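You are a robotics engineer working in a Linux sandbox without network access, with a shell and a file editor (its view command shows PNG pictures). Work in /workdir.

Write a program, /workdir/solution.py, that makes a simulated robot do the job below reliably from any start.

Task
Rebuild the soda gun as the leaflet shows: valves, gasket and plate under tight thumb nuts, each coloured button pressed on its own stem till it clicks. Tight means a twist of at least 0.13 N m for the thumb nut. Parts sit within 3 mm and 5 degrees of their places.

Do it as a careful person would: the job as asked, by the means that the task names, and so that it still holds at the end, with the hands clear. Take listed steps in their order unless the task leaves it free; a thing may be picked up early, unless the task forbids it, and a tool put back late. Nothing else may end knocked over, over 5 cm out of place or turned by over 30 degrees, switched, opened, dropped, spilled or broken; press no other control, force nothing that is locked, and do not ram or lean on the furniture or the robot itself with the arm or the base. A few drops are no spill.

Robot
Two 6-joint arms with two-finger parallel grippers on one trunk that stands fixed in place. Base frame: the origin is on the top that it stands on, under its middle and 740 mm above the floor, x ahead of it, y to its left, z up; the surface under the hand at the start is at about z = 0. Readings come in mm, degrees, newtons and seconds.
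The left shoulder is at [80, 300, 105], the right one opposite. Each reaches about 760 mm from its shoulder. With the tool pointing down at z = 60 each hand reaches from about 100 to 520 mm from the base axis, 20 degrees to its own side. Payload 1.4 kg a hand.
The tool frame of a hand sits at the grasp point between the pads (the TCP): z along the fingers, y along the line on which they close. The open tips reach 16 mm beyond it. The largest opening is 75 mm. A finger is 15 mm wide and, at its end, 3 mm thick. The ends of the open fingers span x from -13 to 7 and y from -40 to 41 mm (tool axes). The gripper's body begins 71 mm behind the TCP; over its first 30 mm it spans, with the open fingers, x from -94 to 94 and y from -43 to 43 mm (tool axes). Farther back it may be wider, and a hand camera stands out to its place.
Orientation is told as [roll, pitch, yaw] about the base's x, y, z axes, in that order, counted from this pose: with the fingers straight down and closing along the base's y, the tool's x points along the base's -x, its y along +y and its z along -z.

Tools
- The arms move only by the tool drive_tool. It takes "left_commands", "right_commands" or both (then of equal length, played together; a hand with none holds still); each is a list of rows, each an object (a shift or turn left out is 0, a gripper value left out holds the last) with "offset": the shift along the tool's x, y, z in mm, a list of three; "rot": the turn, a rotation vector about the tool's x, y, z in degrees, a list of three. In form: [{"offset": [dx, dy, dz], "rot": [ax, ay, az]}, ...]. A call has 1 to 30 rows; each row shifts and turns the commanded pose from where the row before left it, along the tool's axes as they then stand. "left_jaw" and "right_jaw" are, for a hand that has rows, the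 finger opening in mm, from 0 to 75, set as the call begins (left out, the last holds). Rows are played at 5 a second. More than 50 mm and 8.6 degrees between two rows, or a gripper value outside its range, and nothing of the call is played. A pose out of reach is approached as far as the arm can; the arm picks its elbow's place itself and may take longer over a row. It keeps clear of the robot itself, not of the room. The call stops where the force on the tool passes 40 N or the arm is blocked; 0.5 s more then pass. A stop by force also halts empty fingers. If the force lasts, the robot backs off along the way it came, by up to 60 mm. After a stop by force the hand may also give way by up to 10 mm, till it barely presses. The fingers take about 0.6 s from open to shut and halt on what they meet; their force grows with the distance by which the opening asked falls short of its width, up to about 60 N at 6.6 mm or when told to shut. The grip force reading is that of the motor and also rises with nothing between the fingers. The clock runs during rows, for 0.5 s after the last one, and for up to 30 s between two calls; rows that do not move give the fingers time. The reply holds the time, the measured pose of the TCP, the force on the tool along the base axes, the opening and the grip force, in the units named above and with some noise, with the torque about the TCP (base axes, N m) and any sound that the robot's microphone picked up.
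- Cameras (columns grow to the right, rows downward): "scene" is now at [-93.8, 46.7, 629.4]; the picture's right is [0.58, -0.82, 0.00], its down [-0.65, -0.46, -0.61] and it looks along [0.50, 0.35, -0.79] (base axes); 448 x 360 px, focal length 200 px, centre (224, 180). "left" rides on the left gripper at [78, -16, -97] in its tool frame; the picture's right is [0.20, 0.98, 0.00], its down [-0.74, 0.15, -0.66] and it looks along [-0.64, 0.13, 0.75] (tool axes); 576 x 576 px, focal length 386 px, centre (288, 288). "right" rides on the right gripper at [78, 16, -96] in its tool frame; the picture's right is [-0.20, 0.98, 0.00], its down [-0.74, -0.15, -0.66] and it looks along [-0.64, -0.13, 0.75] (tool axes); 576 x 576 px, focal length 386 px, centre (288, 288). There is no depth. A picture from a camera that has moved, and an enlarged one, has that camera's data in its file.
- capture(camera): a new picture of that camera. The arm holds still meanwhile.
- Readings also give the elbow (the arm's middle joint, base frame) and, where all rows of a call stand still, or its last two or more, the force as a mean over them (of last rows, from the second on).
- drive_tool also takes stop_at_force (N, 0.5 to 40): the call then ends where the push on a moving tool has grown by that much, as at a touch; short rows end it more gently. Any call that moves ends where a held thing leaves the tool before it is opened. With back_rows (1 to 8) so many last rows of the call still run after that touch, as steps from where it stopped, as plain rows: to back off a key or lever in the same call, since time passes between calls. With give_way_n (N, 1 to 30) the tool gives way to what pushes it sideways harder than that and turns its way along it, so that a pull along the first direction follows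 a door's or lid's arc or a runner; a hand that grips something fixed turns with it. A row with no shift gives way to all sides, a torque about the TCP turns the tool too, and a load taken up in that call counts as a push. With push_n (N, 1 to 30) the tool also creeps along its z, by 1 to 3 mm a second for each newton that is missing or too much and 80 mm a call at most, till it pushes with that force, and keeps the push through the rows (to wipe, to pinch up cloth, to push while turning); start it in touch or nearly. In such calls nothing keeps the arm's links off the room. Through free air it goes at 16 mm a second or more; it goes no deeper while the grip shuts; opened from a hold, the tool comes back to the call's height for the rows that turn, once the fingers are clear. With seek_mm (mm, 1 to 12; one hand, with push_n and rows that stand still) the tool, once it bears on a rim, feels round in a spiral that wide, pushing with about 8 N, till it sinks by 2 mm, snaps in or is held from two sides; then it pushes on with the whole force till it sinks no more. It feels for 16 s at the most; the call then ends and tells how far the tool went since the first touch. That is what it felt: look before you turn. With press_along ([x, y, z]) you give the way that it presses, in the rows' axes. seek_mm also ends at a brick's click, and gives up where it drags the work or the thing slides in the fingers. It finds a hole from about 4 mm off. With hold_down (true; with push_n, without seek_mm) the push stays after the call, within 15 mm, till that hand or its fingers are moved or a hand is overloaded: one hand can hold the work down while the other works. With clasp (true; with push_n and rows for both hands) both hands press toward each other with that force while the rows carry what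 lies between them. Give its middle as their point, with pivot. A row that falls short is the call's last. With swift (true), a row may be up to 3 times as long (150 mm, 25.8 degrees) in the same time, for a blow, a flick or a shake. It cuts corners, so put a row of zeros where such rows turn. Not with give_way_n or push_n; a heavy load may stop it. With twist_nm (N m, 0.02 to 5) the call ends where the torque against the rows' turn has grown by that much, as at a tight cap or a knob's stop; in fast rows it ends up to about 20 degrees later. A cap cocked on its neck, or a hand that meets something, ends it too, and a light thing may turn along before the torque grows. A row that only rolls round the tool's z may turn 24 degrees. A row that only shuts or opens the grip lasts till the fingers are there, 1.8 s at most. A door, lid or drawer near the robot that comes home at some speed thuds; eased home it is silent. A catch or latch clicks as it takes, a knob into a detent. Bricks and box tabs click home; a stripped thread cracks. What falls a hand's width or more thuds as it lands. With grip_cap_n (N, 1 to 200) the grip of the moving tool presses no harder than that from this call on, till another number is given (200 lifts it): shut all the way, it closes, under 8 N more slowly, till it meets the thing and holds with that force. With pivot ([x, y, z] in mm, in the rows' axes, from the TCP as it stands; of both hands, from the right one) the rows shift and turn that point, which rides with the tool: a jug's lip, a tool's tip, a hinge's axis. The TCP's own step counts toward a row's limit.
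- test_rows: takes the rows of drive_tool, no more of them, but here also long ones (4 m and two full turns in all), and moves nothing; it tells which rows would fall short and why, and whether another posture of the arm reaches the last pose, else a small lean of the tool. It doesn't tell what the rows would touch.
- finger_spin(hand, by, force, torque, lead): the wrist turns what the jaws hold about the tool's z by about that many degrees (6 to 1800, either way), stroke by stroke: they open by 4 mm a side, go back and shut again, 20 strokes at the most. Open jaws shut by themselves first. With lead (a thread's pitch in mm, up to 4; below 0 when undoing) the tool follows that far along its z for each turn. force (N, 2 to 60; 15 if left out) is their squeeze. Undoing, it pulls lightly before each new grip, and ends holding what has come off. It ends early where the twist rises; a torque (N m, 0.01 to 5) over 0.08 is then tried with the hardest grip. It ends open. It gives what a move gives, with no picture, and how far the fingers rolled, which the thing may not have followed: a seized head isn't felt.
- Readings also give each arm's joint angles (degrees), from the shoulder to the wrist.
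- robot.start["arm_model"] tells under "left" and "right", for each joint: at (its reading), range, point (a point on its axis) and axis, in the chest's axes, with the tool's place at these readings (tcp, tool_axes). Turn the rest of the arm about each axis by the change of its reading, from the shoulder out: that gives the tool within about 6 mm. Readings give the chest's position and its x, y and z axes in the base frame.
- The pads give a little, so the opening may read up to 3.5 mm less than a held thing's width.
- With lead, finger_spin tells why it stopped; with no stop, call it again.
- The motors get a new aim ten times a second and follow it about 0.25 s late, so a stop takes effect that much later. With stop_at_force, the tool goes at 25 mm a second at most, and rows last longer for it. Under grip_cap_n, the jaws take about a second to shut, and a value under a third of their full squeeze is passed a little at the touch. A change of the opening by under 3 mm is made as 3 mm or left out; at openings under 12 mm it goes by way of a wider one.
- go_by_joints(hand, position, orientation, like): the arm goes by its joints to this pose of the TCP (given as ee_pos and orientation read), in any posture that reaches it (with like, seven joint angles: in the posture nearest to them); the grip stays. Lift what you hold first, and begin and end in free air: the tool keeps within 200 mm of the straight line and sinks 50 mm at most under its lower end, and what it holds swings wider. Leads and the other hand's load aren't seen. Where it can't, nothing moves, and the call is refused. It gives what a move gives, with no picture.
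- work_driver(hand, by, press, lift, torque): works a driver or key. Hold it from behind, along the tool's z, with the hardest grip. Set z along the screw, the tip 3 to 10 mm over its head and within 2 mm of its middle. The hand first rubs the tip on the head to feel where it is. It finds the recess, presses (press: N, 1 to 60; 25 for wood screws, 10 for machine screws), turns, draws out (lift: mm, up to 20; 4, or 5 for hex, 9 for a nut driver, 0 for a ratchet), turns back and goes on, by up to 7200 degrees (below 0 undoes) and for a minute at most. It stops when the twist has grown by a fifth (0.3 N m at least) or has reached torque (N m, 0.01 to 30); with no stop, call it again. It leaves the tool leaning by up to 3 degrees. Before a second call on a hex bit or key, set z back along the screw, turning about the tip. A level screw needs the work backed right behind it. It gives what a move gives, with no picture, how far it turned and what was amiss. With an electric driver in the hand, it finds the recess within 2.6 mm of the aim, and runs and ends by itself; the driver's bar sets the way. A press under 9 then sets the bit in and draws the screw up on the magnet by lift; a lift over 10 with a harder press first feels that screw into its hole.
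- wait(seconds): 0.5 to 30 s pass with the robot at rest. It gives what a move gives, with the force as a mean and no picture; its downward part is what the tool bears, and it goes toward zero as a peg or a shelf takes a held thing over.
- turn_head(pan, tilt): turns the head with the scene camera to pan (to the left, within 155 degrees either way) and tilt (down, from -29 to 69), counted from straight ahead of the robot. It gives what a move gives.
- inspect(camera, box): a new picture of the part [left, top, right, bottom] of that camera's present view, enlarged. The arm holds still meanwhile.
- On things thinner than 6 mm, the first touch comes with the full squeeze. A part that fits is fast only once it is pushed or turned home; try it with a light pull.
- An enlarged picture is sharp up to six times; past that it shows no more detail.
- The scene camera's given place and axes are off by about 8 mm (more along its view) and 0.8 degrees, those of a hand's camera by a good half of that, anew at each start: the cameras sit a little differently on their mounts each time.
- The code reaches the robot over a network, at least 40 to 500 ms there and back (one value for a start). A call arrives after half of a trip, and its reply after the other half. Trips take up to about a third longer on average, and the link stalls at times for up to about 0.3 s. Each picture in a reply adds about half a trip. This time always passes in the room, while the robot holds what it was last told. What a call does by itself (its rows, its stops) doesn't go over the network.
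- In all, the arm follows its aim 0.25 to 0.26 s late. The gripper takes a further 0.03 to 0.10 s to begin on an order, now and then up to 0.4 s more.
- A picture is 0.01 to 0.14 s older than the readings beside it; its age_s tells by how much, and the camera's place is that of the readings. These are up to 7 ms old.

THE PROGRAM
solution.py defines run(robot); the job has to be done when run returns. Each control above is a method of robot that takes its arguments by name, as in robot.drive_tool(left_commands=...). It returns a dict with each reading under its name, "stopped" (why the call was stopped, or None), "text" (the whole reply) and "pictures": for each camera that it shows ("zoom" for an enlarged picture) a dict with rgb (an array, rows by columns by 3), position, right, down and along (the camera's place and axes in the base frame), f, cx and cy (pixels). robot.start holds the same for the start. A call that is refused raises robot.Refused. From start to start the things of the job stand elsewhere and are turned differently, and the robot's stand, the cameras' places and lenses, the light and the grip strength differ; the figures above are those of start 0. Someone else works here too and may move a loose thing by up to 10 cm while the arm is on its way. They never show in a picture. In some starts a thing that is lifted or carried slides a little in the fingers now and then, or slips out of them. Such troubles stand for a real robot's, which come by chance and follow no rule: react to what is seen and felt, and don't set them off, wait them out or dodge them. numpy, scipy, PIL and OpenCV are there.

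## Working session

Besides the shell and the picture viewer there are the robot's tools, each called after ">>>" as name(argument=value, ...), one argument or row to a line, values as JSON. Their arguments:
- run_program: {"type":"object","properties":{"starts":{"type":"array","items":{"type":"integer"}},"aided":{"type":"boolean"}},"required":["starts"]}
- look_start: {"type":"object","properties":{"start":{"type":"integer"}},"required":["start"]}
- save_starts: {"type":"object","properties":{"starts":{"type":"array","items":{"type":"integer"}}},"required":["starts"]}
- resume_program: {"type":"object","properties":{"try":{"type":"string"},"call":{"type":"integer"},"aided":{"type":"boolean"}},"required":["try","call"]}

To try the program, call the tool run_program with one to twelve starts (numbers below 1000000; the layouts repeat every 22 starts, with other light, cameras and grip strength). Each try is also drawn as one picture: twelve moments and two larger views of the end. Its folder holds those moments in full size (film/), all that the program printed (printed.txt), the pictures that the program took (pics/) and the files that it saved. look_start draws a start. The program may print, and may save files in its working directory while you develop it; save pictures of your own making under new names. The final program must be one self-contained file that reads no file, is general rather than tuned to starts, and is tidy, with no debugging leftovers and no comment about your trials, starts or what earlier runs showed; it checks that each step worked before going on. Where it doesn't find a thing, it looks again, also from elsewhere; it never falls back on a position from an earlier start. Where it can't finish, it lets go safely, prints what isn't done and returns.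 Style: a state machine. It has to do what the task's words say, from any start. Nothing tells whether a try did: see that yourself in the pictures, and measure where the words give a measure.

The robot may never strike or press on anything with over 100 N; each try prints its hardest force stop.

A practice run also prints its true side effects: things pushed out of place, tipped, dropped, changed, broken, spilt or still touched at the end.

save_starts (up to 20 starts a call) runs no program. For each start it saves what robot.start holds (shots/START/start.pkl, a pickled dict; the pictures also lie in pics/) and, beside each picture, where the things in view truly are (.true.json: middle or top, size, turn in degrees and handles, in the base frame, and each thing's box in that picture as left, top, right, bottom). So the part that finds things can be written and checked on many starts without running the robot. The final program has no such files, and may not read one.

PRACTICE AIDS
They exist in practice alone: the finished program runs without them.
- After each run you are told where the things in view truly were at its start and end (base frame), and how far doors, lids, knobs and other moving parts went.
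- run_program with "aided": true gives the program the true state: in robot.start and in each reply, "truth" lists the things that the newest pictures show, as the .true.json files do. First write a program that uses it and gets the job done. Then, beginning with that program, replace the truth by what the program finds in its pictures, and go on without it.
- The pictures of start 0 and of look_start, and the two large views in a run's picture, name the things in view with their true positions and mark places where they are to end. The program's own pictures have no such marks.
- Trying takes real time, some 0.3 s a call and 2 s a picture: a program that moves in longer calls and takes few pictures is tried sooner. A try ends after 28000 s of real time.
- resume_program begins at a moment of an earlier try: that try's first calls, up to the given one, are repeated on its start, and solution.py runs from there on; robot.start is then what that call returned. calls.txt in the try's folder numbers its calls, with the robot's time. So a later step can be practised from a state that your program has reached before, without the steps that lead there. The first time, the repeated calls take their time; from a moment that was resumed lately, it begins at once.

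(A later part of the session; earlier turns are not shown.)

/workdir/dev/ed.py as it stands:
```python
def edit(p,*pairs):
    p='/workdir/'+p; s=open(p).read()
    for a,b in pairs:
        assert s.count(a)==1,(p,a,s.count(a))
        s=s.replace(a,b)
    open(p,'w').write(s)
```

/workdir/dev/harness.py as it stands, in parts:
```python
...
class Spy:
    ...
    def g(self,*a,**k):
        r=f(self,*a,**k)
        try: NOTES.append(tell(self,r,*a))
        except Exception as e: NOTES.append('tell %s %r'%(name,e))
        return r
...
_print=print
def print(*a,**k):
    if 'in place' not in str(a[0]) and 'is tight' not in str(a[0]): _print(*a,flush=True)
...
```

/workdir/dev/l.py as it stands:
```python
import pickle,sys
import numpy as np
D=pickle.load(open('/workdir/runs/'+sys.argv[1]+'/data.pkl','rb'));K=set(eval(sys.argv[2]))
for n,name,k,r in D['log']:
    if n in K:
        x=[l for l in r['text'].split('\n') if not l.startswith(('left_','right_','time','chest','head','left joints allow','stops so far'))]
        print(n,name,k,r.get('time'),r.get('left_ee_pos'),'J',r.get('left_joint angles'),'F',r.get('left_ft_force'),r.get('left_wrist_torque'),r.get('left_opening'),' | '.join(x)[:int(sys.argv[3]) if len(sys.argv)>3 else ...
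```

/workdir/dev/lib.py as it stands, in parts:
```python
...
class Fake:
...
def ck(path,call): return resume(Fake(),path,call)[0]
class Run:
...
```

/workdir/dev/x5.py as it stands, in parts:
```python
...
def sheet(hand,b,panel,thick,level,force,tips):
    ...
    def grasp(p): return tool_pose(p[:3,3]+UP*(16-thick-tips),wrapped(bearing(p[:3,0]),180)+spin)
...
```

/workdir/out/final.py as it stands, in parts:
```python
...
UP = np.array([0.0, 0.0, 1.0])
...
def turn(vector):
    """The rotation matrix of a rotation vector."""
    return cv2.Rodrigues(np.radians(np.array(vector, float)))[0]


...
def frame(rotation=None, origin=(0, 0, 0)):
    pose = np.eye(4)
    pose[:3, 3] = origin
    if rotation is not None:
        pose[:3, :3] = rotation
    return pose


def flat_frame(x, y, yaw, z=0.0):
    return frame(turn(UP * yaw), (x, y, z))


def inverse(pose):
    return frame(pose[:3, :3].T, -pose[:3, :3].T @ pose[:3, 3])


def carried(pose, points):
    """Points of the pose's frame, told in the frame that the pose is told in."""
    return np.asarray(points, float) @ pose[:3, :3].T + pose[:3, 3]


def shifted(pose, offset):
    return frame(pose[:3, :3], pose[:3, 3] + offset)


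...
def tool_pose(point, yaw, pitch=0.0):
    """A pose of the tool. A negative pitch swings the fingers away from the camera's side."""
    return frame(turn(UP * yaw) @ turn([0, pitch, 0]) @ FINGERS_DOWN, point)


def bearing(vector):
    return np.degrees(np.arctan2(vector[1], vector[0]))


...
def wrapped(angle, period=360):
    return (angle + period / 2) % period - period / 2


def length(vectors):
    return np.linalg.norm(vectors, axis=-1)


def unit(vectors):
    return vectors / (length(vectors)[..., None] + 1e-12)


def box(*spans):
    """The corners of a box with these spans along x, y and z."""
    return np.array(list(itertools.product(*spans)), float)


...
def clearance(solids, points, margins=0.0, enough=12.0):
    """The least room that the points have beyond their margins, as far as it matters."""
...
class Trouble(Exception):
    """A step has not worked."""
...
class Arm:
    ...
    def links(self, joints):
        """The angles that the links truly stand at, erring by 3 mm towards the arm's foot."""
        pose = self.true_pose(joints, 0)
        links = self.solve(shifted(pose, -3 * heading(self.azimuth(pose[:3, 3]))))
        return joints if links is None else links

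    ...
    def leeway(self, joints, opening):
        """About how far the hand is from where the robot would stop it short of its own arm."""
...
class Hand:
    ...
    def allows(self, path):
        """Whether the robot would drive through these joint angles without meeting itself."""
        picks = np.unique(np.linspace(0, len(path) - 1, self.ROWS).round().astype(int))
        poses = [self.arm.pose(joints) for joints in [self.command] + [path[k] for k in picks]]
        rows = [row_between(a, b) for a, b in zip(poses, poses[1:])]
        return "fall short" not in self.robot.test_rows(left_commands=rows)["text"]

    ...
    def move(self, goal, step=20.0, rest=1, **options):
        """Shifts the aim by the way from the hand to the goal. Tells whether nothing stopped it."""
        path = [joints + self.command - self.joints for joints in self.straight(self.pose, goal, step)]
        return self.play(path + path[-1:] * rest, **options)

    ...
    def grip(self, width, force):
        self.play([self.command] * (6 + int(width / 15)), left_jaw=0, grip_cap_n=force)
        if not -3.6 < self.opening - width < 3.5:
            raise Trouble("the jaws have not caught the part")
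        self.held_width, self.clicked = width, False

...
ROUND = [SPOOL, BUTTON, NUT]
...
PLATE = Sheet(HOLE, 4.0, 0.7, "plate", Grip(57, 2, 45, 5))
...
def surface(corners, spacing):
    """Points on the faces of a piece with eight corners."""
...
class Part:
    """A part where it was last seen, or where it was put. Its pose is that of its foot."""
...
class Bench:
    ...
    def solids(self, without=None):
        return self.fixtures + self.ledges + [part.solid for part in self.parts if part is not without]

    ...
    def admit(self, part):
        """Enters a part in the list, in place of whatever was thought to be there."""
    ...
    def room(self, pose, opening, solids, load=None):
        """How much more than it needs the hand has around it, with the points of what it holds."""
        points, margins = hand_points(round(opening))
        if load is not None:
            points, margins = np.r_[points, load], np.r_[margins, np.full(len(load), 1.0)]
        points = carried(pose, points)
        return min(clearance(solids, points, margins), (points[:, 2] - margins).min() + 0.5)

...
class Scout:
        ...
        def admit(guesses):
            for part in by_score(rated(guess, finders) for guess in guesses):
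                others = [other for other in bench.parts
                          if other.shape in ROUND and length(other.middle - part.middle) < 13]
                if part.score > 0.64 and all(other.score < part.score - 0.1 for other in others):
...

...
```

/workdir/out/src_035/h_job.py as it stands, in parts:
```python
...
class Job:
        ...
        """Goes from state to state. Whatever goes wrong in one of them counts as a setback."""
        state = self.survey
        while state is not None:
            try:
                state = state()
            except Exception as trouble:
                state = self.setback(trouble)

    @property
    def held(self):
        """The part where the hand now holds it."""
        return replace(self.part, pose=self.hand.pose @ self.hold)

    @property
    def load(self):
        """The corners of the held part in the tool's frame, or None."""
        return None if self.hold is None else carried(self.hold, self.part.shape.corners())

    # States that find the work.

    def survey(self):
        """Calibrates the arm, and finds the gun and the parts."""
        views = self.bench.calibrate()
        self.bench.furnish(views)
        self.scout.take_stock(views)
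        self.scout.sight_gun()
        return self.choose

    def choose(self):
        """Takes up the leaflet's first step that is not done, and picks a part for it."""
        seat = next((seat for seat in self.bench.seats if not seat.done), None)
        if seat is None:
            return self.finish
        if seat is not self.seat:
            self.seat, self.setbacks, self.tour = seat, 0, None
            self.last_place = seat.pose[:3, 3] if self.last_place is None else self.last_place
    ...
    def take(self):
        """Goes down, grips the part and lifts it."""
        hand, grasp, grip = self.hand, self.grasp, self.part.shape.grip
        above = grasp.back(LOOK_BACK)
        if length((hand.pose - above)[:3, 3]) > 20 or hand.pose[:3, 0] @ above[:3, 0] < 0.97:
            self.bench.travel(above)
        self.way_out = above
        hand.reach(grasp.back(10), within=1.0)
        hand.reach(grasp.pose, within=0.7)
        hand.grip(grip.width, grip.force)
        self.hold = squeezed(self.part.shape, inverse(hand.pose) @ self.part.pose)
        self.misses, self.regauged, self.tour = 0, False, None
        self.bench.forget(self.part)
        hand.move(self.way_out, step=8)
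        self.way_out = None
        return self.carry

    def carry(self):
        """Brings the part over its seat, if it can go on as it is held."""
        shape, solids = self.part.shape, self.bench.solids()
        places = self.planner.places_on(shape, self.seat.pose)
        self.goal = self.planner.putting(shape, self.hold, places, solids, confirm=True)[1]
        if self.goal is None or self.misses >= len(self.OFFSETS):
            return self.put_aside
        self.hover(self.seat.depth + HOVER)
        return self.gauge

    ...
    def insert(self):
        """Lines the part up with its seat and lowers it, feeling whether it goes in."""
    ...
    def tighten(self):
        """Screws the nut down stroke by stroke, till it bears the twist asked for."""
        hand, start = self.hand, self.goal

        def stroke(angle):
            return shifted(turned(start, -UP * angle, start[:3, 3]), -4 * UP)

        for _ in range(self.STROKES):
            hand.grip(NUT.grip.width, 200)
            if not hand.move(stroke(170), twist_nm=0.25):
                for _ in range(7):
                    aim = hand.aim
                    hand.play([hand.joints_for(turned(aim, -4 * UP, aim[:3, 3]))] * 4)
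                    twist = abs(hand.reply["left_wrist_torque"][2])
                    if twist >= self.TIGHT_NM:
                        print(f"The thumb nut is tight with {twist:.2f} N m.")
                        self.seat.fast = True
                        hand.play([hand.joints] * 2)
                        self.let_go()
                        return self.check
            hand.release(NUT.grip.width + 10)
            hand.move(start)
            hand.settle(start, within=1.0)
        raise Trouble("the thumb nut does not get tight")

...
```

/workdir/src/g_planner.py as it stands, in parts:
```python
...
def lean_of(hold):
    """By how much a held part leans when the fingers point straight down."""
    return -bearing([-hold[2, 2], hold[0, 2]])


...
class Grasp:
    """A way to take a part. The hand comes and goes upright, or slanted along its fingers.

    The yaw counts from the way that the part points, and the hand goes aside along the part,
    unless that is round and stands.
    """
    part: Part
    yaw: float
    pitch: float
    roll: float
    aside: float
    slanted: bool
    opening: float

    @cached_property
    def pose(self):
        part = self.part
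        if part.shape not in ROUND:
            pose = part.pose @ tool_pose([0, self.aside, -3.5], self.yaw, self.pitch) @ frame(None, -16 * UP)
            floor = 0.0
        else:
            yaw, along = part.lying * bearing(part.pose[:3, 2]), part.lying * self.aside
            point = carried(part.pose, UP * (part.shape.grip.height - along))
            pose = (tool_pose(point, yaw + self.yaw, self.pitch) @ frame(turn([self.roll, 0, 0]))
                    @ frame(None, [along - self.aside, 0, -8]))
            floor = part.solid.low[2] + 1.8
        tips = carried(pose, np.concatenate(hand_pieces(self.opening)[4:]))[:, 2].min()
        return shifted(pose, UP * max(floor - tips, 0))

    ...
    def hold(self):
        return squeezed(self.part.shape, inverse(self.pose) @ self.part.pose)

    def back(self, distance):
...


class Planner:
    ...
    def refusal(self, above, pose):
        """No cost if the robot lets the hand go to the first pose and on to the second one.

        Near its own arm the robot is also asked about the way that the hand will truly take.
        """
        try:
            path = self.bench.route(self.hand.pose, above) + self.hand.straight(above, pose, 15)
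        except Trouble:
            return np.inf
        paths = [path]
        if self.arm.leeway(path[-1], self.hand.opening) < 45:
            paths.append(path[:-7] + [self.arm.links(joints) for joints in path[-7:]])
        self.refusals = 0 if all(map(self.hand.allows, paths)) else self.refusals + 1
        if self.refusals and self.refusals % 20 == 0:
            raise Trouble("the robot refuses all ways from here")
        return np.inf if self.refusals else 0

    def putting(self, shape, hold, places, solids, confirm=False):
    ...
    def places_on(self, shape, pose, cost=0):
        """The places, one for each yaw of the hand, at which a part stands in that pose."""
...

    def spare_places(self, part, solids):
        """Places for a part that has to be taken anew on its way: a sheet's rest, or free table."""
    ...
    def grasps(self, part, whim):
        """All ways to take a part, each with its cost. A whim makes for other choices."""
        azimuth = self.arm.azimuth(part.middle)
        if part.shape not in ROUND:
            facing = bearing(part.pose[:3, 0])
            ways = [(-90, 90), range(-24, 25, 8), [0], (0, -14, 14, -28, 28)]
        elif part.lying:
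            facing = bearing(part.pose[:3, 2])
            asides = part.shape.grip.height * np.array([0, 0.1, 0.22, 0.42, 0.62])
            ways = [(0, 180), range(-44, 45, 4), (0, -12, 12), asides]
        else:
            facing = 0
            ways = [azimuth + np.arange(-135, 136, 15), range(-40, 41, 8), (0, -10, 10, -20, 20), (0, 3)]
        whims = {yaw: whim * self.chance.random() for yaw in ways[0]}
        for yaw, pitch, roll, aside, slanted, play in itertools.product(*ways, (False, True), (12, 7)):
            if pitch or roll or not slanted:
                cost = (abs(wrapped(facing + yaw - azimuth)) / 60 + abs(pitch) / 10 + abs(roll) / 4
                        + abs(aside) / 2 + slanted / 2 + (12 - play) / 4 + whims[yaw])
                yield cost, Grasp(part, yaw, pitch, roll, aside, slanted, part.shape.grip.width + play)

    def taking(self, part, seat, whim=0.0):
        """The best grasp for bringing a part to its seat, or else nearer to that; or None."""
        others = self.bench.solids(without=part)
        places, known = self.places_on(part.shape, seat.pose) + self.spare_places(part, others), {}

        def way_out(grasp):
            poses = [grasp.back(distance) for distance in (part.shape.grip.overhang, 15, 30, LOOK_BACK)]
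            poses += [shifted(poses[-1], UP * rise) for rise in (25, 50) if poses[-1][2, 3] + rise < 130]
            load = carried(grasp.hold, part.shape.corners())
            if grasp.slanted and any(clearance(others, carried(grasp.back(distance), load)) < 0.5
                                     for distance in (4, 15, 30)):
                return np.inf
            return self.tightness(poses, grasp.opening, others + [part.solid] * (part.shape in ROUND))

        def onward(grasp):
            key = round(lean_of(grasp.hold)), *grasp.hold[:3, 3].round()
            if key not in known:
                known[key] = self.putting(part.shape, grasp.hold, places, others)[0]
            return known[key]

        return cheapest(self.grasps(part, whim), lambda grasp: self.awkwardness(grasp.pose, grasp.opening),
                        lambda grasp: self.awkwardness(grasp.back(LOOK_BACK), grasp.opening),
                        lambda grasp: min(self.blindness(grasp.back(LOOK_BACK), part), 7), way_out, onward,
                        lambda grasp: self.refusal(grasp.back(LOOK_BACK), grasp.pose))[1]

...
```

```bash
cd /workdir && export OMP_NUM_THREADS=1; sed -n 18p runs/040_start80/trace.txt | cut -c1-500; python3 dev/l.py 040_start80 "list(range(227,254))+list(range(342,374))" 260 | cut -c1-420; python3 dev/l.py 040_start109 "list(range(512,543))" 100 | cut -c1-260
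```

```text
  CHOOSE:342 APPROACH:342 [grasp y-54 p16 r20 a3 sl o19] AIM:347 [confirm@349 1.26 [107. 350.  19.] [0.2 0.1 0. ] t0] TAKE:349 CARRY:355 GAUGE:357 [gauge@358 0.82 [ 1.1 -0.4  0.4] lean -17.0->-16.3] INSERT:358 [rim@359 1.10 [-0.3  0.6 -0. ]] [settle@360 [1.4 1.5 1. ] in 7] [down [ 0.7  0.8 -1. ] od 9 F[1.3, -1.0, 5.5]] CHECK:372 [seated@373 1.29 [-1.   0.2  0.1] t0.4]
227 inspect {'camera': 'left', 'box': [218, 119, 390, 291]} None None J None F None None None 3.35 times; it has an f, cx and cy of its own
228 test_rows {'left_commands': 16} None None J None F None None None every row is in reach
229 test_rows {'left_commands': 16} None None J None F None None None left hand would fall short: row 15, 16 (row 15: the arm would meet the robot's body; short by 6.0 mm and 0.0 degrees; no clear posture reaches the last pose from here)
230 test_rows {'left_commands': 16} None None J None F None None None every row is in reach
231 test_rows {'left_commands': 16} None None J None F None None None left hand would fall short: row 16 (row 16: the arm would meet the robot's body; short by 7.0 mm and 0.0 degrees; no clear posture reaches the last pose from here; it does with the tool turned by [-14.0, 3.0, 4.0] degrees about the base axes)
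232 test_rows {'left_commands': 13} None None J None F None None None every row is in reach
233 test_rows {'left_commands': 13} None None J None F None None None left hand would fall short: row 13 (row 13: the arm would meet the robot's body; short by 15.0 mm and 0.0 degrees; no clear posture reaches the last pose from here; it does with the tool turned by [-13.0, 3.0, 6.0] degrees about the base axes)
234 test_rows {'left_commands': 18} None None J None F None None None every row is in reach
235 test_rows {'left_commands': 18} None None J None F None None None left hand would fall short: row 16, 17, 18 (row 16: the arm would meet the robot's body; short by 11.0 mm and 0.0 degrees; no clear posture reaches the last pose from here)
236 test_rows {'left_commands': 15} None None J None F None None None left hand would fall short: row 15 (row 15: the arm would meet the robot's body; short by 6.0 mm and 0.0 degrees; no clear posture reaches the last pose from here; it does with the tool turned by [-14.0, 3.0, 4.0] degrees about the base axes)
237 test_rows {'left_commands': 15} None None J None F None None None left hand would fall short: row 15 (row 15: the arm would meet the robot's body; short by 6.0 mm and 0.0 degrees; no clear posture reaches the last pose from here; it does with the tool turned by [-14.0, 3.0, 4.0] degrees about the base axes)
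238 test_rows {'left_commands': 14} None None J None F None None None left hand would fall short: row 14 (row 14: the arm would meet the robot's body; short by 6.0 mm and 0.0 degrees; no clear posture reaches the last pose from here; it does with the tool turned by [-12.0, 7.0, 6.0] degrees about the base axes)
239 test_rows {'left_commands': 17} None None J None F None None None every row is in reach
240 test_rows {'left_commands': 17} None None J None F None None None left hand would fall short: row 15, 16, 17 (row 15: the arm would meet the robot's body; short by 11.0 mm and 0.0 degrees; no clear posture reaches the last pose from here)
241 test_rows {'left_commands': 18} None None J None F None None None every row is in reach
242 test_rows {'left_commands': 18} None None J None F None None None left hand would fall short: row 17, 18 (row 17: the arm would meet the robot's body; short by 11.0 mm and 0.0 degrees; no clear posture reaches the last pose from here; it does with the tool turned by [-14.0, 3.0, 2.0] degrees about the base axes)
243 test_rows {'left_commands': 16} None None J None F None None None every row is in reach
244 test_rows {'left_commands': 16} None None J None F None None None left hand would fall short: row 16 (row 16: the arm would meet the robot's body; short by 18.0 mm and 0.0 degrees; no clear posture reaches the last pose from here)
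245 test_rows {'left_commands': 13} None None J None F None None None every row is in reach
246 test_rows {'left_commands': 13} None None J None F None None None left hand would fall short: row 13 (row 13: the arm would meet the robot's body; short by 15.0 mm and 0.0 degrees; no clear posture reaches the last pose from here; it does with the tool turned by [-13.0, 3.0, 6.0] degrees about the base axes)
247 test_rows {'left_commands': 15} None None J None F None None None left hand would fall short: row 15 (row 15: the arm would meet the robot's body; short by 13.0 mm and 0.0 degrees; no clear posture reaches the last pose from here; it does with the tool turned by [-14.0, 3.0, 4.0] degrees about the base axes)
248 test_rows {'left_commands': 17} None None J None F None None None every row is in reach
249 test_rows {'left_commands': 17} None None J None F None None None left hand would fall short: row 15, 16, 17 (row 15: the arm would meet the robot's body; short by 14.0 mm and 0.0 degrees; no clear posture reaches the last pose from here)
250 test_rows {'left_commands': 15} None None J None F None None None every row is in reach
251 test_rows {'left_commands': 15} None None J None F None None None every row is in reach
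252 drive_tool {'left_commands': 17, 'left_jaw': 30} 353.8 [153.4, 384.9, 80.4] J [-47.5, 10.4, 0.0, 118.9, 84.3, 85.7, -1.1] F [-2.6, -1.6, -0.7] [0.05, -0.05, 0.0] 29.4 
253 capture {'camera': 'left'} None None J None F None None None taken
342 inspect {'camera': 'left', 'box': [81, 16, 220, 155]} None None J None F None None None 4.14 times; it has an f, cx and cy of its own
343 test_rows {'left_commands': 14} None None J None F None None None every row is in reach
344 test_rows {'left_commands': 14} None None J None F None None None left hand would fall short: row 14 (row 14: the arm would meet the robot's body; short by 7.0 mm and 0.0 degrees; no clear posture reaches the last pose from here; it does with the tool turned by [-14.0, 0.0, 4.0] degrees about the base axes)
345 test_rows {'left_commands': 12} None None J None F None None None every row is in reach
346 test_rows {'left_commands': 12} None None J None F None None None every row is in reach
347 drive_tool {'left_commands': 11, 'left_jaw': 19} 515.7 [136.6, 356.1, 90.7] J [-31.4, -4.3, 0.0, 126.6, 86.5, 82.4, -43.4] F [0.0, 0.6, 0.9] [0.01, 0.04, -0.02] 18.9 
348 capture {'camera': 'left'} None None J None F None None None taken
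349 inspect {'camera': 'left', 'box': [240, 106, 395, 261]} None None J None F None None None 3.72 times; it has an f, cx and cy of its own
350 drive_tool {'left_commands': 5} 517.7 [122.6, 347.6, 55.6] J [-31.8, -4.4, 0.0, 135.4, 77.9, 82.2, -43.5] F [1.1, 0.7, 0.3] [0.03, 0.02, -0.01] 18.9 
351 drive_tool {'left_commands': 2} 518.7 [123.4, 348.3, 54.4] J [-31.9, -3.9, 0.0, 135.4, 77.6, 82.2, -43.5] F [-0.2, -0.9, -0.1] [0.02, -0.04, -0.02] 18.9 
352 drive_tool {'left_commands': 4} 520.1 [121.5, 346.8, 45.3] J [-31.8, -3.5, 0.0, 137.3, 75.1, 82.1, -43.5] F [0.1, -0.3, 0.1] [0.02, 0.03, -0.01] 18.9 
353 drive_tool {'left_commands': 2} 521.1 [121.1, 346.4, 45.0] J [-31.7, -3.6, 0.0, 137.4, 75.1, 82.1, -43.5] F [2.1, 2.8, -0.3] [0.03, 0.02, -0.05] 18.9 
354 drive_tool {'left_commands': 6, 'left_jaw': 0, 'grip_cap_n': 40} 523.3 [120.2, 345.7, 45.6] J [-31.8, -3.8, 0.0, 137.5, 75.3, 82.1, -43.3] F [-0.7, -0.1, 0.6] [0.03, -0.04, -0.06] 5.6 
355 drive_tool {'left_commands': 7} 525.3 [138.1, 358.5, 82.8] J [-32.4, -3.0, 0.0, 127.3, 84.5, 82.2, -43.8] F [-0.2, -1.6, -0.4] [0.0, -0.02, 0.03] 5.6 
356 test_rows {'left_commands': 20} None None J None F None None None every row is in reach
357 drive_tool {'left_commands': 20} 530.2 [342.1, 236.2, 118.0] J [27.7, 11.4, 0.0, 97.2, 79.6, 101.3, -74.8] F [-0.5, -0.1, 1.2] [-0.04, 0.03, 0.0] 5.6 
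358 inspect {'camera': 'left', 'box': [207, 144, 405, 342]} None None J None F None None None 2.91 times; it has an f, cx and cy of its own
359 inspect {'camera': 'left', 'box': [245, 156, 346, 257]} None None J None F None None None 5.70 times; it has an f, cx and cy of its own
360 drive_tool {'left_commands': 5} 532.8 [340.0, 238.9, 100.3] J [27.3, 11.4, 0.0, 101.3, 75.8, 101.3, -75.6] F [0.7, -0.8, 0.5] [-0.01, 0.05, 0.01] 5.6 
361 drive_tool {'left_commands': 2} 533.7 [341.0, 240.9, 100.1] J [26.9, 11.4, 0.0, 101.2, 75.7, 101.3, -75.5] F [-1.0, -0.1, -0.6] [0.03, 0.0, 0.02] 5.6 
362 drive_tool {'left_commands': 2} 534.7 [342.6, 240.4, 101.2] J [26.8, 11.7, 0.0, 100.6, 76.0, 101.2, -75.5] F [-0.9, 0.9, -1.1] [0.02, -0.02, -0.04] 5.6 
363 drive_tool {'left_commands': 2} 535.7 [342.3, 240.5, 101.3] J [26.8, 11.7, 0.0, 100.6, 76.0, 101.2, -75.5] F [0.0, -0.1, -0.1] [0.0, -0.02, -0.06] 5.6 
364 drive_tool {'left_commands': 2} 536.7 [342.1, 240.2, 101.3] J [26.9, 11.7, 0.0, 100.6, 76.0, 101.2, -75.4] F [0.5, -0.2, 0.5] [-0.01, -0.02, -0.04] 5.6 
365 drive_tool {'left_commands': 2} 537.7 [340.9, 240.2, 101.4] J [27.0, 11.0, 0.0, 101.3, 75.5, 101.2, -75.4] F [0.4, 0.2, 0.4] [0.0, -0.01, 0.03] 5.6 
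366 drive_tool {'left_commands': 2} 538.7 [340.7, 240.2, 101.4] J [27.0, 11.1, 0.0, 101.3, 75.6, 101.2, -75.4] F [0.1, -0.1, -0.9] [-0.04, -0.02, 0.0] 5.6 
367 drive_tool {'left_commands': 2} 539.6 [341.0, 239.7, 101.8] J [27.1, 11.4, 0.0, 100.8, 76.1, 101.3, -75.3] F [-1.8, 0.8, -0.2] [-0.05, -0.02, -0.01] 5.6 
368 drive_tool {'left_commands': 11} 542.5 [340.8, 239.1, 87.5] J [27.2, 11.8, 0.0, 103.6, 72.7, 101.3, -75.1] F [0.0, 0.2, 1.2] [0.02, 0.05, 0.01] 5.6 
369 drive_tool {'left_commands': 11} 545.2 [341.3, 239.5, 77.5] J [27.3, 12.3, 0.0, 105.4, 70.4, 101.6, -75.1] F [1.3, -1.0, 5.5] [-0.02, 0.04, -0.01] 5.6 
370 drive_tool {'left_commands': 4} 546.6 [340.2, 239.8, 78.6] J [27.2, 12.3, 0.0, 105.2, 70.8, 101.5, -75.1] F [-1.0, 0.5, -0.3] [0.03, -0.04, -0.02] 5.6 
371 drive_tool {'left_commands': 3, 'left_jaw': 15} 548.0 [340.3, 240.0, 78.5] J [27.1, 12.3, 0.0, 105.2, 70.8, 101.4, -75.2] F [-1.5, 0.2, -0.9] [0.0, -0.03, 0.02] 14.7 
372 drive_tool {'left_commands': 4} 549.4 [341.4, 239.8, 105.5] J [27.1, 11.9, 0.0, 99.5, 77.5, 101.4, -75.3] F [-0.2, -1.0, -1.9] [0.03, -0.02, -0.02] 14.7 
373 inspect {'camera': 'left', 'box': [217, 138, 385, 306]} None None J None F None None None 3.43 times; it has an f, cx and cy of its own
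512 drive_tool {'left_commands': 3, 'left_jaw': 30} 952.4 [358.9, 201.0, 93.9] J [24.9, 9.9, 0.0, 100.5, 68.2, 87.6, -77.8] F [0.9, -0.7, 0.0] [-0.03, 0.04, 0.01] 30.0 
513 drive_tool {'left_commands': 26} 958.2 [359.0, 201.2, 96.5] J [9.6, 10.1, 0.0, 100.4, 68.2, 88.2, 75.3] F [1.2, -1.0, -0.2] [-0.01, 0.01, -0.01] 30.0 
514 drive_tool {'left_commands': 2} 959.2 [358.9, 201.9, 98.3] J [9.4, 9.4, 0.0, 100.8, 68.0, 88.2, 76.3] F [0.8, -0.9, 0.6] [0.01, -0.04, -0.01] 30.0 
515 drive_tool {'left_commands': 7, 'left_jaw': 0, 'grip_cap_n': 200} 961.4 [359.8, 202.1, 98.3] J [9.2, 9.4, 0.0, 100.8, 67.8, 87.9, 76.2] F [0.1, -1.4, -0.2] [0.15, 0.18, -0.05] 19.4 
516 drive_tool {'left_commands': 26, 'twist_nm': 0.25} 968.9 [359.0, 201.2, 95.0] J [24.3, 11.1, 0.0, 98.7, 68.3, 87.3, -68.1] F [-0.7, 1.5, -0.3] [-0.04, 0.11, -0.08] 19.4 stopped in row 25 (left hand): the torque grew by the amount asked; the commanded pose 
517 drive_tool {'left_commands': 4} 970.3 [359.0, 200.7, 95.1] J [24.5, 10.8, 0.0, 99.1, 68.1, 87.3, -69.5] F [0.7, -0.7, 0.6] [-0.04, 0.06, 0.18] 19.4 
518 drive_tool {'left_commands': 4} 971.6 [359.1, 200.7, 95.2] J [24.6, 10.2, 0.0, 99.7, 68.0, 87.3, -72.8] F [0.8, 0.0, -0.2] [-0.08, -0.15, 0.22] 19.4 
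519 drive_tool {'left_commands': 4} 973.0 [359.1, 200.6, 95.1] J [24.7, 9.7, 0.0, 100.4, 67.9, 87.2, -76.5] F [2.0, -0.7, 1.8] [0.06, 0.05, 0.26] 19.4 
520 drive_tool {'left_commands': 4} 974.5 [359.2, 200.6, 95.1] J [24.7, 9.1, 0.0, 101.0, 67.9, 87.0, -80.2] F [0.9, -1.5, 1.6] [0.03, -0.11, 0.27] 19.4 
521 drive_tool {'left_commands': 4} 975.8 [358.9, 199.8, 95.7] J [24.8, 8.3, 0.0, 101.9, 67.7, 86.8, -84.6] F [1.0, -1.4, 0.8] [-0.08, -0.01, 0.25] 19.4 
522 drive_tool {'left_commands': 4} 977.2 [358.8, 199.4, 95.7] J [24.8, 8.0, 0.0, 102.2, 68.1, 86.6, -88.7] F [1.2, 0.2, 1.4] [-0.08, -0.08, 0.24] 19.0 
523 drive_tool {'left_commands': 4} 978.6 [358.8, 199.6, 95.6] J [24.9, 7.5, 0.0, 102.9, 68.1, 86.9, -92.8] F [0.6, -0.7, 0.1] [-0.15, -0.16, 0.23] 19.0 
524 drive_tool {'left_commands': 3, 'left_jaw': 30} 980.0 [358.8, 199.4, 94.8] J [24.9, 7.3, 0.0, 103.2, 67.9, 86.8, -93.9] F [0.5, -0.7, 0.1] [-0.03, -0.01, 0.08] 30.0 
525 drive_tool {'left_commands': 3} 981.2 [359.0, 199.6, 95.3] J [24.9, 7.2, 0.0, 103.2, 68.0, 86.8, -94.4] F [1.0, 0.2, -0.5] [-0.04, 0.0, 0.04] 30.0 
526 drive_tool {'left_commands': 3, 'left_jaw': 28} 982.4 [358.6, 200.3, 95.4] J [25.0, 7.2, 0.0, 103.2, 68.2, 87.3, -94.4] F [-0.2, 0.3, -0.4] [-0.03, -0.03, 0.01] 27.0 
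527 inspect {'camera': 'left', 'box': [196, 173, 366, 343]} None None J None F None None None 3.39 times; it has an f, cx and cy of its own
528 drive_tool {'left_commands': 30, 'left_jaw': 30} 989.4 [331.6, 201.4, 133.5] J [12.8, 8.6, 0.0, 93.5, 76.1, 87.8, 42.4] F [-3.3, 0.0, -1.9] [0.02, 0.04, 0.01] 30.0 
529 drive_tool {'left_commands': 9, 'left_jaw': 30} 991.8 [358.9, 200.5, 131.1] J [9.5, 8.9, 0.0, 94.0, 75.0, 87.9, 76.1] F [0.1, -1.1, 1.4] [0.0, 0.01, -0.03] 30.0 
530 drive_tool {'left_commands': 5} 993.4 [360.1, 201.4, 98.7] J [9.3, 10.2, 0.0, 99.8, 68.8, 87.9, 76.3] F [0.7, -0.2, 0.7] [-0.05, 0.04, -0.01] 30.0 
531 drive_tool {'left_commands': 2} 994.4 [359.1, 203.1, 95.2] J [9.0, 9.9, 0.0, 100.9, 67.8, 87.9, 76.0] F [0.7, -0.6, 0.5] [0.0, 0.02, 0.01] 30.0 
532 drive_tool {'left_commands': 2} 995.4 [359.3, 202.4, 96.4] J [9.1, 9.9, 0.0, 100.7, 68.1, 87.9, 76.0] F [-0.4, 0.3, -1.0] [-0.02, -0.04, 0.03] 30.0 
533 drive_tool {'left_commands': 2} 996.4 [359.7, 202.0, 100.1] J [9.3, 9.3, 0.0, 100.5, 68.1, 88.0, 76.1] F [0.9, -0.9, -0.4] [-0.03, -0.01, 0.0] 30.0 
534 drive_tool {'left_commands': 2} 997.3 [359.4, 201.6, 100.3] J [9.3, 9.3, 0.0, 100.5, 68.2, 88.0, 76.0] F [-0.1, -0.4, -0.3] [0.01, -0.03, 0.01] 30.0 
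535 drive_tool {'left_commands': 7, 'left_jaw': 0, 'grip_cap_n': 200} 999.5 [359.7, 201.4, 100.4] J [9.4, 9.3, 0.0, 100.4, 68.2, 88.0, 76.1] F [0.0, 0.4, -0.7] [0.07, 0.23, -0.03] 19.0 
536 drive_tool {'left_commands': 26, 'twist_nm': 0.25} 1000.6 [360.4, 202.0, 100.3] J [9.4, 10.1, 0.0, 99.5, 68.5, 88.0, 72.7] F [2.4, 0.0, 1.4] [0.03, 0.15, -0.18] 19.0 stopped in row 3 (left hand): the torque grew by the amount asked; the commanded pose is n
537 drive_tool {'left_commands': 4} 1002.0 [360.2, 202.0, 100.1] J [9.4, 10.3, 0.0, 99.3, 68.6, 88.0, 71.6] F [-1.2, -0.8, -1.0] [0.03, 0.04, 0.17] 19.0 
538 drive_tool {'left_commands': 4} 1003.4 [360.1, 201.7, 100.0] J [9.5, 11.0, 0.0, 98.5, 68.9, 87.7, 68.5] F [-1.2, -0.3, 0.3] [0.14, 0.22, 0.31] 19.0 
539 drive_tool {'left_commands': 2} 1004.4 [360.3, 201.8, 100.2] J [9.4, 10.9, 0.0, 98.5, 68.9, 87.7, 68.9] F [2.0, 0.7, 0.5] [0.1, 0.21, -0.08] 19.0 
540 drive_tool {'left_commands': 3} 1005.6 [360.3, 201.8, 100.2] J [9.4, 10.9, 0.0, 98.5, 68.9, 87.7, 68.9] F [1.9, 0.6, 2.3] [0.05, 0.03, -0.09] 19.0 
541 drive_tool {'left_commands': 3, 'left_jaw': 28} 1007.0 [360.3, 201.8, 100.1] J [9.4, 10.9, 0.0, 98.6, 68.9, 87.7, 68.9] F [2.0, 0.4, 1.4] [0.01, 0.01, -0.04] 27.7 
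542 drive_tool {'left_commands': 4} 1008.4 [359.9, 202.0, 127.5] J [9.4, 10.8, 0.0, 92.5, 75.3, 87.7, 69.2] F [-0.7, 0.3, -0.4] [0.01, -0.05, -0.01] 27.7 
```

```bash
cd /workdir/dev && cat ed.py && export OMP_NUM_THREADS=1 && PYTHONPATH=. python3 - <<'E'
from ed import edit
edit('src/g_planner.py',
('''    The yaw counts from the way that the part points, and the hand goes aside along the part,
    unless that is round and stands.
    """''','''    The yaw counts from the way that the part points, and the hand goes aside along the part,
    unless that is round and stands. A roll takes the jaws off the bank of a leaning sheet.
    """'''),
('''    @cached_property
    def pose(self):
        part = self.part
        if part.shape not in ROUND:
            pose = part.pose @ tool_pose([0, self.aside, -3.5], self.yaw, self.pitch) @ frame(None, -16 * UP)
            floor = 0.0
''','''    @property
    def askew(self):
        """Whether a sheet will be held with one edge higher than the other."""
        return self.part.shape not in ROUND and self.roll != 0

    @property
    def target(self):
        """The part's pose as the jaws take it: a sheet that is askew counts by its lower edge."""
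        if not self.askew:
            return self.part.pose
        drop = self.part.shape.grip.width / 2 * abs(np.sin(np.radians(self.roll)))
        return self.part.pose @ frame(turn([0, self.roll, 0])) @ frame(None, -drop * UP)

    @cached_property
    def pose(self):
        part = self.part
        if part.shape not in ROUND:
            pose = self.target @ tool_pose([0, self.aside, -3.5], self.yaw, self.pitch) @ frame(None, -16 * UP)
            floor = 0.0
'''),
("inverse(self.pose) @ self.part.pose)","inverse(self.pose) @ self.target)"),
('''        paths = [path]
        if self.arm.leeway(path[-1], self.hand.opening) < 45:
            paths.append(path[:-7] + [self.arm.links(joints) for joints in path[-7:]])
        self.refusals = 0 if all(map(self.hand.allows, paths)) else self.refusals + 1
        if self.refusals and self.refusals % 20 == 0:
            raise Trouble("the robot refuses all ways from here")
        return np.inf if self.refusals else 0
''','''        self.refusals = 0 if self.hand.allows(path) else self.refusals + 1
        if self.refusals and self.refusals % 20 == 0:
            raise Trouble("the robot refuses all ways from here")
        if self.refusals:
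            return np.inf
        near = self.arm.leeway(path[-1], self.hand.opening) < 45
        true_path = path[:-7] + [self.arm.links(joints) for joints in path[-7:]]
        return 12 if near and not self.hand.allows(true_path) else 0
'''),
('''        Near its own arm the robot is also asked about the way that the hand will truly take.
''','''        Near its own arm, the robot is also asked about the way that the hand will truly take.
        A doubt about that makes the way a last resort.
'''),
('''            ways = [(-90, 90), range(-24, 25, 8), [0], (0, -14, 14, -28, 28)]
''','''            bank = bearing(part.pose[2, [2, 0]])
            rolls = (0, bank / 2, bank) if 6 < abs(bank) < 24 else (0, np.clip(bank, -22, 22) * (abs(bank) > 6))
            ways = [(-90, 90), range(-24, 25, 8), rolls, (0, -14, 14, -28, 28, -42, 42)]
'''),
('''                cost = (abs(wrapped(facing + yaw - azimuth)) / 60 + abs(pitch) / 10 + abs(roll) / 4
                        + abs(aside) / 2 + slanted / 2 + (12 - play) / 4 + whims[yaw])
                yield cost, Grasp(part, yaw, pitch, roll, aside, slanted, part.shape.grip.width + play)
''','''                grasp = Grasp(part, yaw, pitch, roll, aside, slanted, part.shape.grip.width + play)
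                yield (abs(wrapped(facing + yaw - azimuth)) / 60 + abs(pitch) / 10 + abs(roll) / 4
                       + abs(aside) / 2 + slanted / 2 + (12 - play) / 4 + 10 * grasp.askew + whims[yaw]), grasp
'''))
edit('src/g_planner.py',('''            bank = bearing(part.pose[2, [2, 0]])
            rolls = (0, bank / 2, bank) if 6 < abs(bank) < 24 else (0, np.clip(bank, -22, 22) * (abs(bank) > 6))
''','''            bank = np.clip(bearing(part.pose[2, [2, 0]]), -22, 22)
            rolls = (0, bank / 2, bank) if abs(bank) > 6 else [0]
'''))
edit('src/h_job.py',
("inverse(hand.pose) @ self.part.pose)","inverse(hand.pose) @ grasp.target)"),
('''        if self.goal is None or self.misses >= len(self.OFFSETS):''','''        if self.goal is None or self.grasp.askew or self.misses >= len(self.OFFSETS):'''),
("hand.move(stroke(170), twist_nm=0.25)","hand.move(stroke(150), twist_nm=0.25)"))
E
cat > w2.py <<'E'
import sys; sys.path.insert(0,'/workdir/dev')
from lib import *
job=ck('040_start63',318); job.hand.robot=Fake(); P=job.planner; b=job.bench
part=[p for p in b.parts if p.shape is PLATE][0]; seat=job.seat
t=time.time(); g=P.taking(part,seat); print(time.time()-t, g and (g.yaw,g.pitch,g.roll,g.aside,g.slanted,g.opening)); print(g.pose,g.hold,g.target)
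print(b.room(g.pose,g.opening,b.solids(without=part)), b.room(g.back(5),g.opening,b.solids(without=part)))
print(carried(inverse(g.pose)@part.pose,box((-28.5,28.5),[g.aside],(0,4))))
E
python3 w2.py
```

```text
def edit(p,*pairs):
    p='/workdir/'+p; s=open(p).read()
    for a,b in pairs:
        assert s.count(a)==1,(p,a,s.count(a))
        s=s.replace(a,b)
    open(p,'w').write(s)
1.5292224884033203 (90, 24, np.float64(18.955651637474887), 0, False, 69)
[[ -0.27  -0.96  -0.11 394.72]
 [ -0.89   0.29  -0.35 230.3 ]
 [  0.37   0.    -0.93  15.32]
 [  0.     0.     0.     1.  ]] [[ 0.   -0.91  0.41  1.34]
 [-1.    0.   -0.    0.  ]
 [-0.   -0.41 -0.91 13.01]
 [ 0.    0.    0.    1.  ]] [[  0.96   0.29  -0.01 392.96]
 [ -0.29   0.96  -0.04 224.51]
 [ -0.     0.04   1.     3.73]
 [  0.     0.     0.     1.  ]]
-1.435447817413539 2.804216509248862
[[  1.34  26.95  13.01]
 [  2.88  28.25   9.55]
 [  8.87 -26.95  -3.91]
 [ 10.41 -25.66  -7.36]]
```

```bash
cd /workdir/dev && export OMP_NUM_THREADS=1 && PYTHONPATH=. python3 - <<'E'
from ed import edit
edit('src/g_planner.py',
('''                grasp = Grasp(part, yaw, pitch, roll, aside, slanted, part.shape.grip.width + play)
                yield (abs(wrapped(facing + yaw - azimuth)) / 60 + abs(pitch) / 10 + abs(roll) / 4
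                       + abs(aside) / 2 + slanted / 2 + (12 - play) / 4 + 10 * grasp.askew + whims[yaw]), grasp
''','''                cost = (abs(wrapped(facing + yaw - azimuth)) / 60 + abs(pitch) / 10 + abs(roll) / 4
                        + abs(aside) / 2 + slanted / 2 + (12 - play) / 4 + whims[yaw])
                yield cost, Grasp(part, yaw, pitch, roll, aside, slanted, part.shape.grip.width + play)
'''),
('''        places, known = self.places_on(part.shape, seat.pose) + self.spare_places(part, others), {}
''','''        on_seat, spare, known = self.places_on(part.shape, seat.pose), self.spare_places(part, others), {}
'''),
('''            key = round(lean_of(grasp.hold)), *grasp.hold[:3, 3].round()
            if key not in known:
''','''            key = grasp.askew, round(lean_of(grasp.hold)), *grasp.hold[:3, 3].round()
            if key not in known:
                places = spare if grasp.askew else on_seat + spare
'''))
E
python3 w2.py | head -1
cat > w3.py <<'E'
import sys; sys.path.insert(0,'/workdir/dev')
from lib import *
from scipy.optimize import minimize
from multiprocessing import Pool
RUNS=sys.argv[1:]
def settle(b,others,x,y,yaw,rng):
    pts=surface(box((-28.5,28.5),(-89,89),(0,0.01)),4)[:,:]; pts=pts[pts[:,2]==0]
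    base=flat_frame(x,y,yaw); w=carried(base,pts)
    # height map under the plate
    zs=np.arange(0,100,1.0); h=np.zeros(len(w))
    for s in others:
        m=(w[:,0]>s.low[0]-1)&(w[:,0]<s.high[0]+1)&(w[:,1]>s.low[1]-1)&(w[:,1]<s.high[1]+1)
        if not m.any(): continue
        for k in np.where(m)[0]:
            for z in np.arange(min(s.high[2],150),max(h[k],s.low[2])-0.1,-3):
                if clearance([s],(w[k]*[1,1,0]+UP*(z-0.2))[None],enough=1)<0: h[k]=z; break
    from scipy.optimize import linprog
    r=linprog([0,0,1],A_ub=-np.c_[pts[:,:2],np.ones(len(pts))],b_ub=-h,bounds=[(None,None)]*3)
    a,c,z=r.x
    n=unit(np.array([-a,-c,1])); ax=np.cross(UP,n)
    return shifted(base,UP*z)@frame(turn(unit(ax)*np.degrees(np.arccos(n[2]))) if length(ax)>1e-6 else None)
def one(a):
    name,seed=a; R=Run(name); rng=np.random.default_rng(seed)
    for c in R.cks:
        job=ck(name,c)
        if job.seat is not None and job.seat.shape is PLATE and job.hold is not None: break
    job.hand.robot=Fake(); b=job.bench; others=b.solids()
    s=rng.random(); p=job.part.pose[:3,3]*(1-s)+job.seat.pose[:3,3]*s+rng.normal(0,12,3)
    y0=bearing(job.part.pose[:3,0]); y1=y0+(wrapped(2*(bearing(job.seat.pose[:3,0])-y0))/2)
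    pose=settle(b,others,p[0],p[1],y0+(y1-y0)*s+rng.normal(0,12),rng)
    part=Part(PLATE,pose); b.admit(part)
    if part.tilt>30: return name,seed,round(s,2),pose[:3,3].round(),round(part.tilt),'steep'
    t=time.time(); g=job.planner.taking(part,job.seat)
    return name,seed,round(s,2),pose[:3,3].round(),round(part.tilt),round(bearing(pose[2,[2,0]])),g and (g.yaw,g.pitch,round(g.roll),g.aside,g.slanted,g.opening),round(time.time()-t)
with Pool(4) as P:
    for r in P.imap(one,[(n,k) for n in RUNS for k in range(int(n.split('start')[1]),int(n.split('start')[1])+8)]): _print(*r,flush=True)
E
nproc; timeout 550 python3 w3.py 040_start63 040_start80 040_start102 040_start67 040_start68 040_start72
```

```text
4.715233325958252 (90, 24, np.float64(18.955651637474887), 0, False, 69)
1Traceback (most recent call last):
  File "/workdir/dev/w2.py", line 6, in <module>
    print(b.room(g.pose,g.opening,b.solids(without=part)), b.room(g.back(5),g.opening,b.solids(without=part)))
    ~~~~~^^^^^^^^^^^^^^^^^^^^^^^^^^^^^^^^^^^^^^^^^^^^^^^^^^^^^^^^^^^^^^^^^^^^^^^^^^^^^^^^^^^^^^^^^^^^^^^^^^^^^
  File "/workdir/dev/harness.py", line 60, in print
    if 'in place' not in str(a[0]) and 'is tight' not in str(a[0]): _print(*a,flush=True)
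                                                                    ~~~~~~^^^^^^^^^^^^^^^
BrokenPipeError: [Errno 32] Broken pipe
Exception ignored on flushing sys.stdout:
BrokenPipeError: [Errno 32] Broken pipe
Traceback (most recent call last):
  File "/workdir/dev/w3.py", line 36, in <module>
    for r in P.imap(one,[(n,k) for n in RUNS for k in range(int(n.split('start')[1]),int(n.split('start')[1])+8)]): _print(*r,flush=True)
                                                                                                                    ^^^^^^
NameError: name '_print' is not defined. Did you mean: 'print'?
```

```bash
cd /workdir/dev && export OMP_NUM_THREADS=1 && sed -i 's/_print(\*r,flush=True)/print(*r)/; s/Pool(4)/Pool(1)/' w3.py && timeout 570 python3 w3.py 040_start63 040_start80 040_start102 040_start67 040_start68 040_start72
```

```text
040_start63 63 0.56 [389. 176.  38.] 33 steep
040_start63 64 0.94 [314. 253.  85.] 1 0 (-90, 0, 0, 0, False, 69) 0
040_start63 65 0.05 [423. 112.  12.] 0 0 (-90, 0, 0, 0, False, 69) 0
040_start63 66 0.92 [312. 260.  85.] 3 3 (90, 0, 0, 0, False, 69) 0
040_start63 67 0.41 [378. 166.  48.] 39 steep
040_start63 68 0.48 [380. 190.  47.] 30 -27 (-90, -24, -11, 0, False, 64) 2
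040_start63 69 0.58 [362. 232.  49.] 38 steep
040_start63 70 0.38 [370. 172.  51.] 25 -19 (-90, -16, -9, 0, False, 69) 1
040_start80 80 0.74 [389. 219.  69.] 49 steep
040_start80 81 0.43 [442. 158.  34.] 37 steep
040_start80 82 1.0 [373. 291.  84.] 10 -10 (90, 0, -10, 0, False, 69) 2
040_start80 83 0.32 [443. 143.   9.] 10 9 (-90, -8, 0, 0, False, 64) 1
040_start80 84 0.73 [390. 197.  67.] 36 steep
040_start80 85 0.04 [469.  79.  12.] 0 0 (90, 0, 0, 0, False, 69) 0
040_start80 86 0.62 [406. 211.  50.] 57 steep
040_start80 87 0.57 [414. 200.  42.] 51 steep
040_start102 102 0.16 [492. 126.  13.] 2 -2 (90, 16, 0, 0, False, 69) 0
040_start102 103 0.31 [431. 152.  36.] 37 steep
040_start102 104 0.84 [387. 239.  71.] 53 steep
040_start102 105 0.64 [421. 232.  40.] 41 steep
040_start102 106 0.98 [367. 281.  85.] 7 -7 (90, 24, 0, -14, False, 69) 2
040_start102 107 0.65 [382. 209.  76.] 30 steep
040_start102 108 0.86 [379. 274.  80.] 50 steep
040_start102 109 0.54 [431. 189.  34.] 20 -9 (-90, -16, -9, -14, False, 64) 4
040_start67 67 0.41 [425. 155.  47.] 21 -12 (-90, -24, 0, 0, False, 69) 1
040_start67 68 0.48 [427. 180.  42.] 32 steep
040_start67 69 0.58 [410. 223.  51.] 36 steep
040_start67 70 0.38 [416. 160.  49.] 23 -14 (-90, -16, -7, 0, False, 69) 1
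040_start67 71 0.25 [449. 122.  13.] 10 9 (-90, 0, 0, 0, False, 69) 0
040_start67 72 0.84 [377. 252.  82.] 47 steep
040_start67 73 0.49 [425. 168.  10.] 14 14 (-90, 16, 14, 0, False, 64) 3
040_start67 74 0.89 [374. 266.  84.] 8 -8 (90, -8, 0, 0, False, 69) 0
040_start68 68 0.48 [431. 190.  45.] 37 steep
040_start68 69 0.58 [413. 232.  45.] 55 steep
040_start68 70 0.38 [421. 173.  51.] 23 -8 (-90, -24, -8, 0, False, 64) 1
040_start68 71 0.25 [454. 137.  12.] 0 0 (-90, -8, 0, 0, False, 69) 0
040_start68 72 0.84 [379. 256.  80.] 51 steep
040_start68 73 0.49 [429. 179.  34.] 27 -25 (-90, -16, -22, -14, False, 69) 3
040_start68 74 0.89 [375. 269.  84.] 9 -8 (90, 8, -8, 0, True, 69) 1
040_start68 75 0.21 [457. 135.  12.] 0 0 (-90, -8, 0, 0, False, 69) 0
040_start72 72 0.84 [379. 256.  80.] 55 steep
040_start72 73 0.49 [433. 179.  14.] 11 -9 (-90, 0, 0, 0, False, 64) 1
040_start72 74 0.89 [375. 268.  84.] 11 -11 (-90, 16, -5, 0, False, 69) 2
040_start72 75 0.21 [464. 136.  12.] 0 0 (-90, 0, 0, 0, False, 69) 1
040_start72 76 0.81 [405. 255.  52.] 49 steep
040_start72 77 0.79 [380. 271.  79.] 53 steep
040_start72 78 0.42 [438. 165.  15.] 11 -9 (-90, 0, 0, 0, False, 69) 1
040_start72 79 0.92 [361. 269.  86.] 0 0 (-90, 0, 0, 0, False, 69) 0
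```

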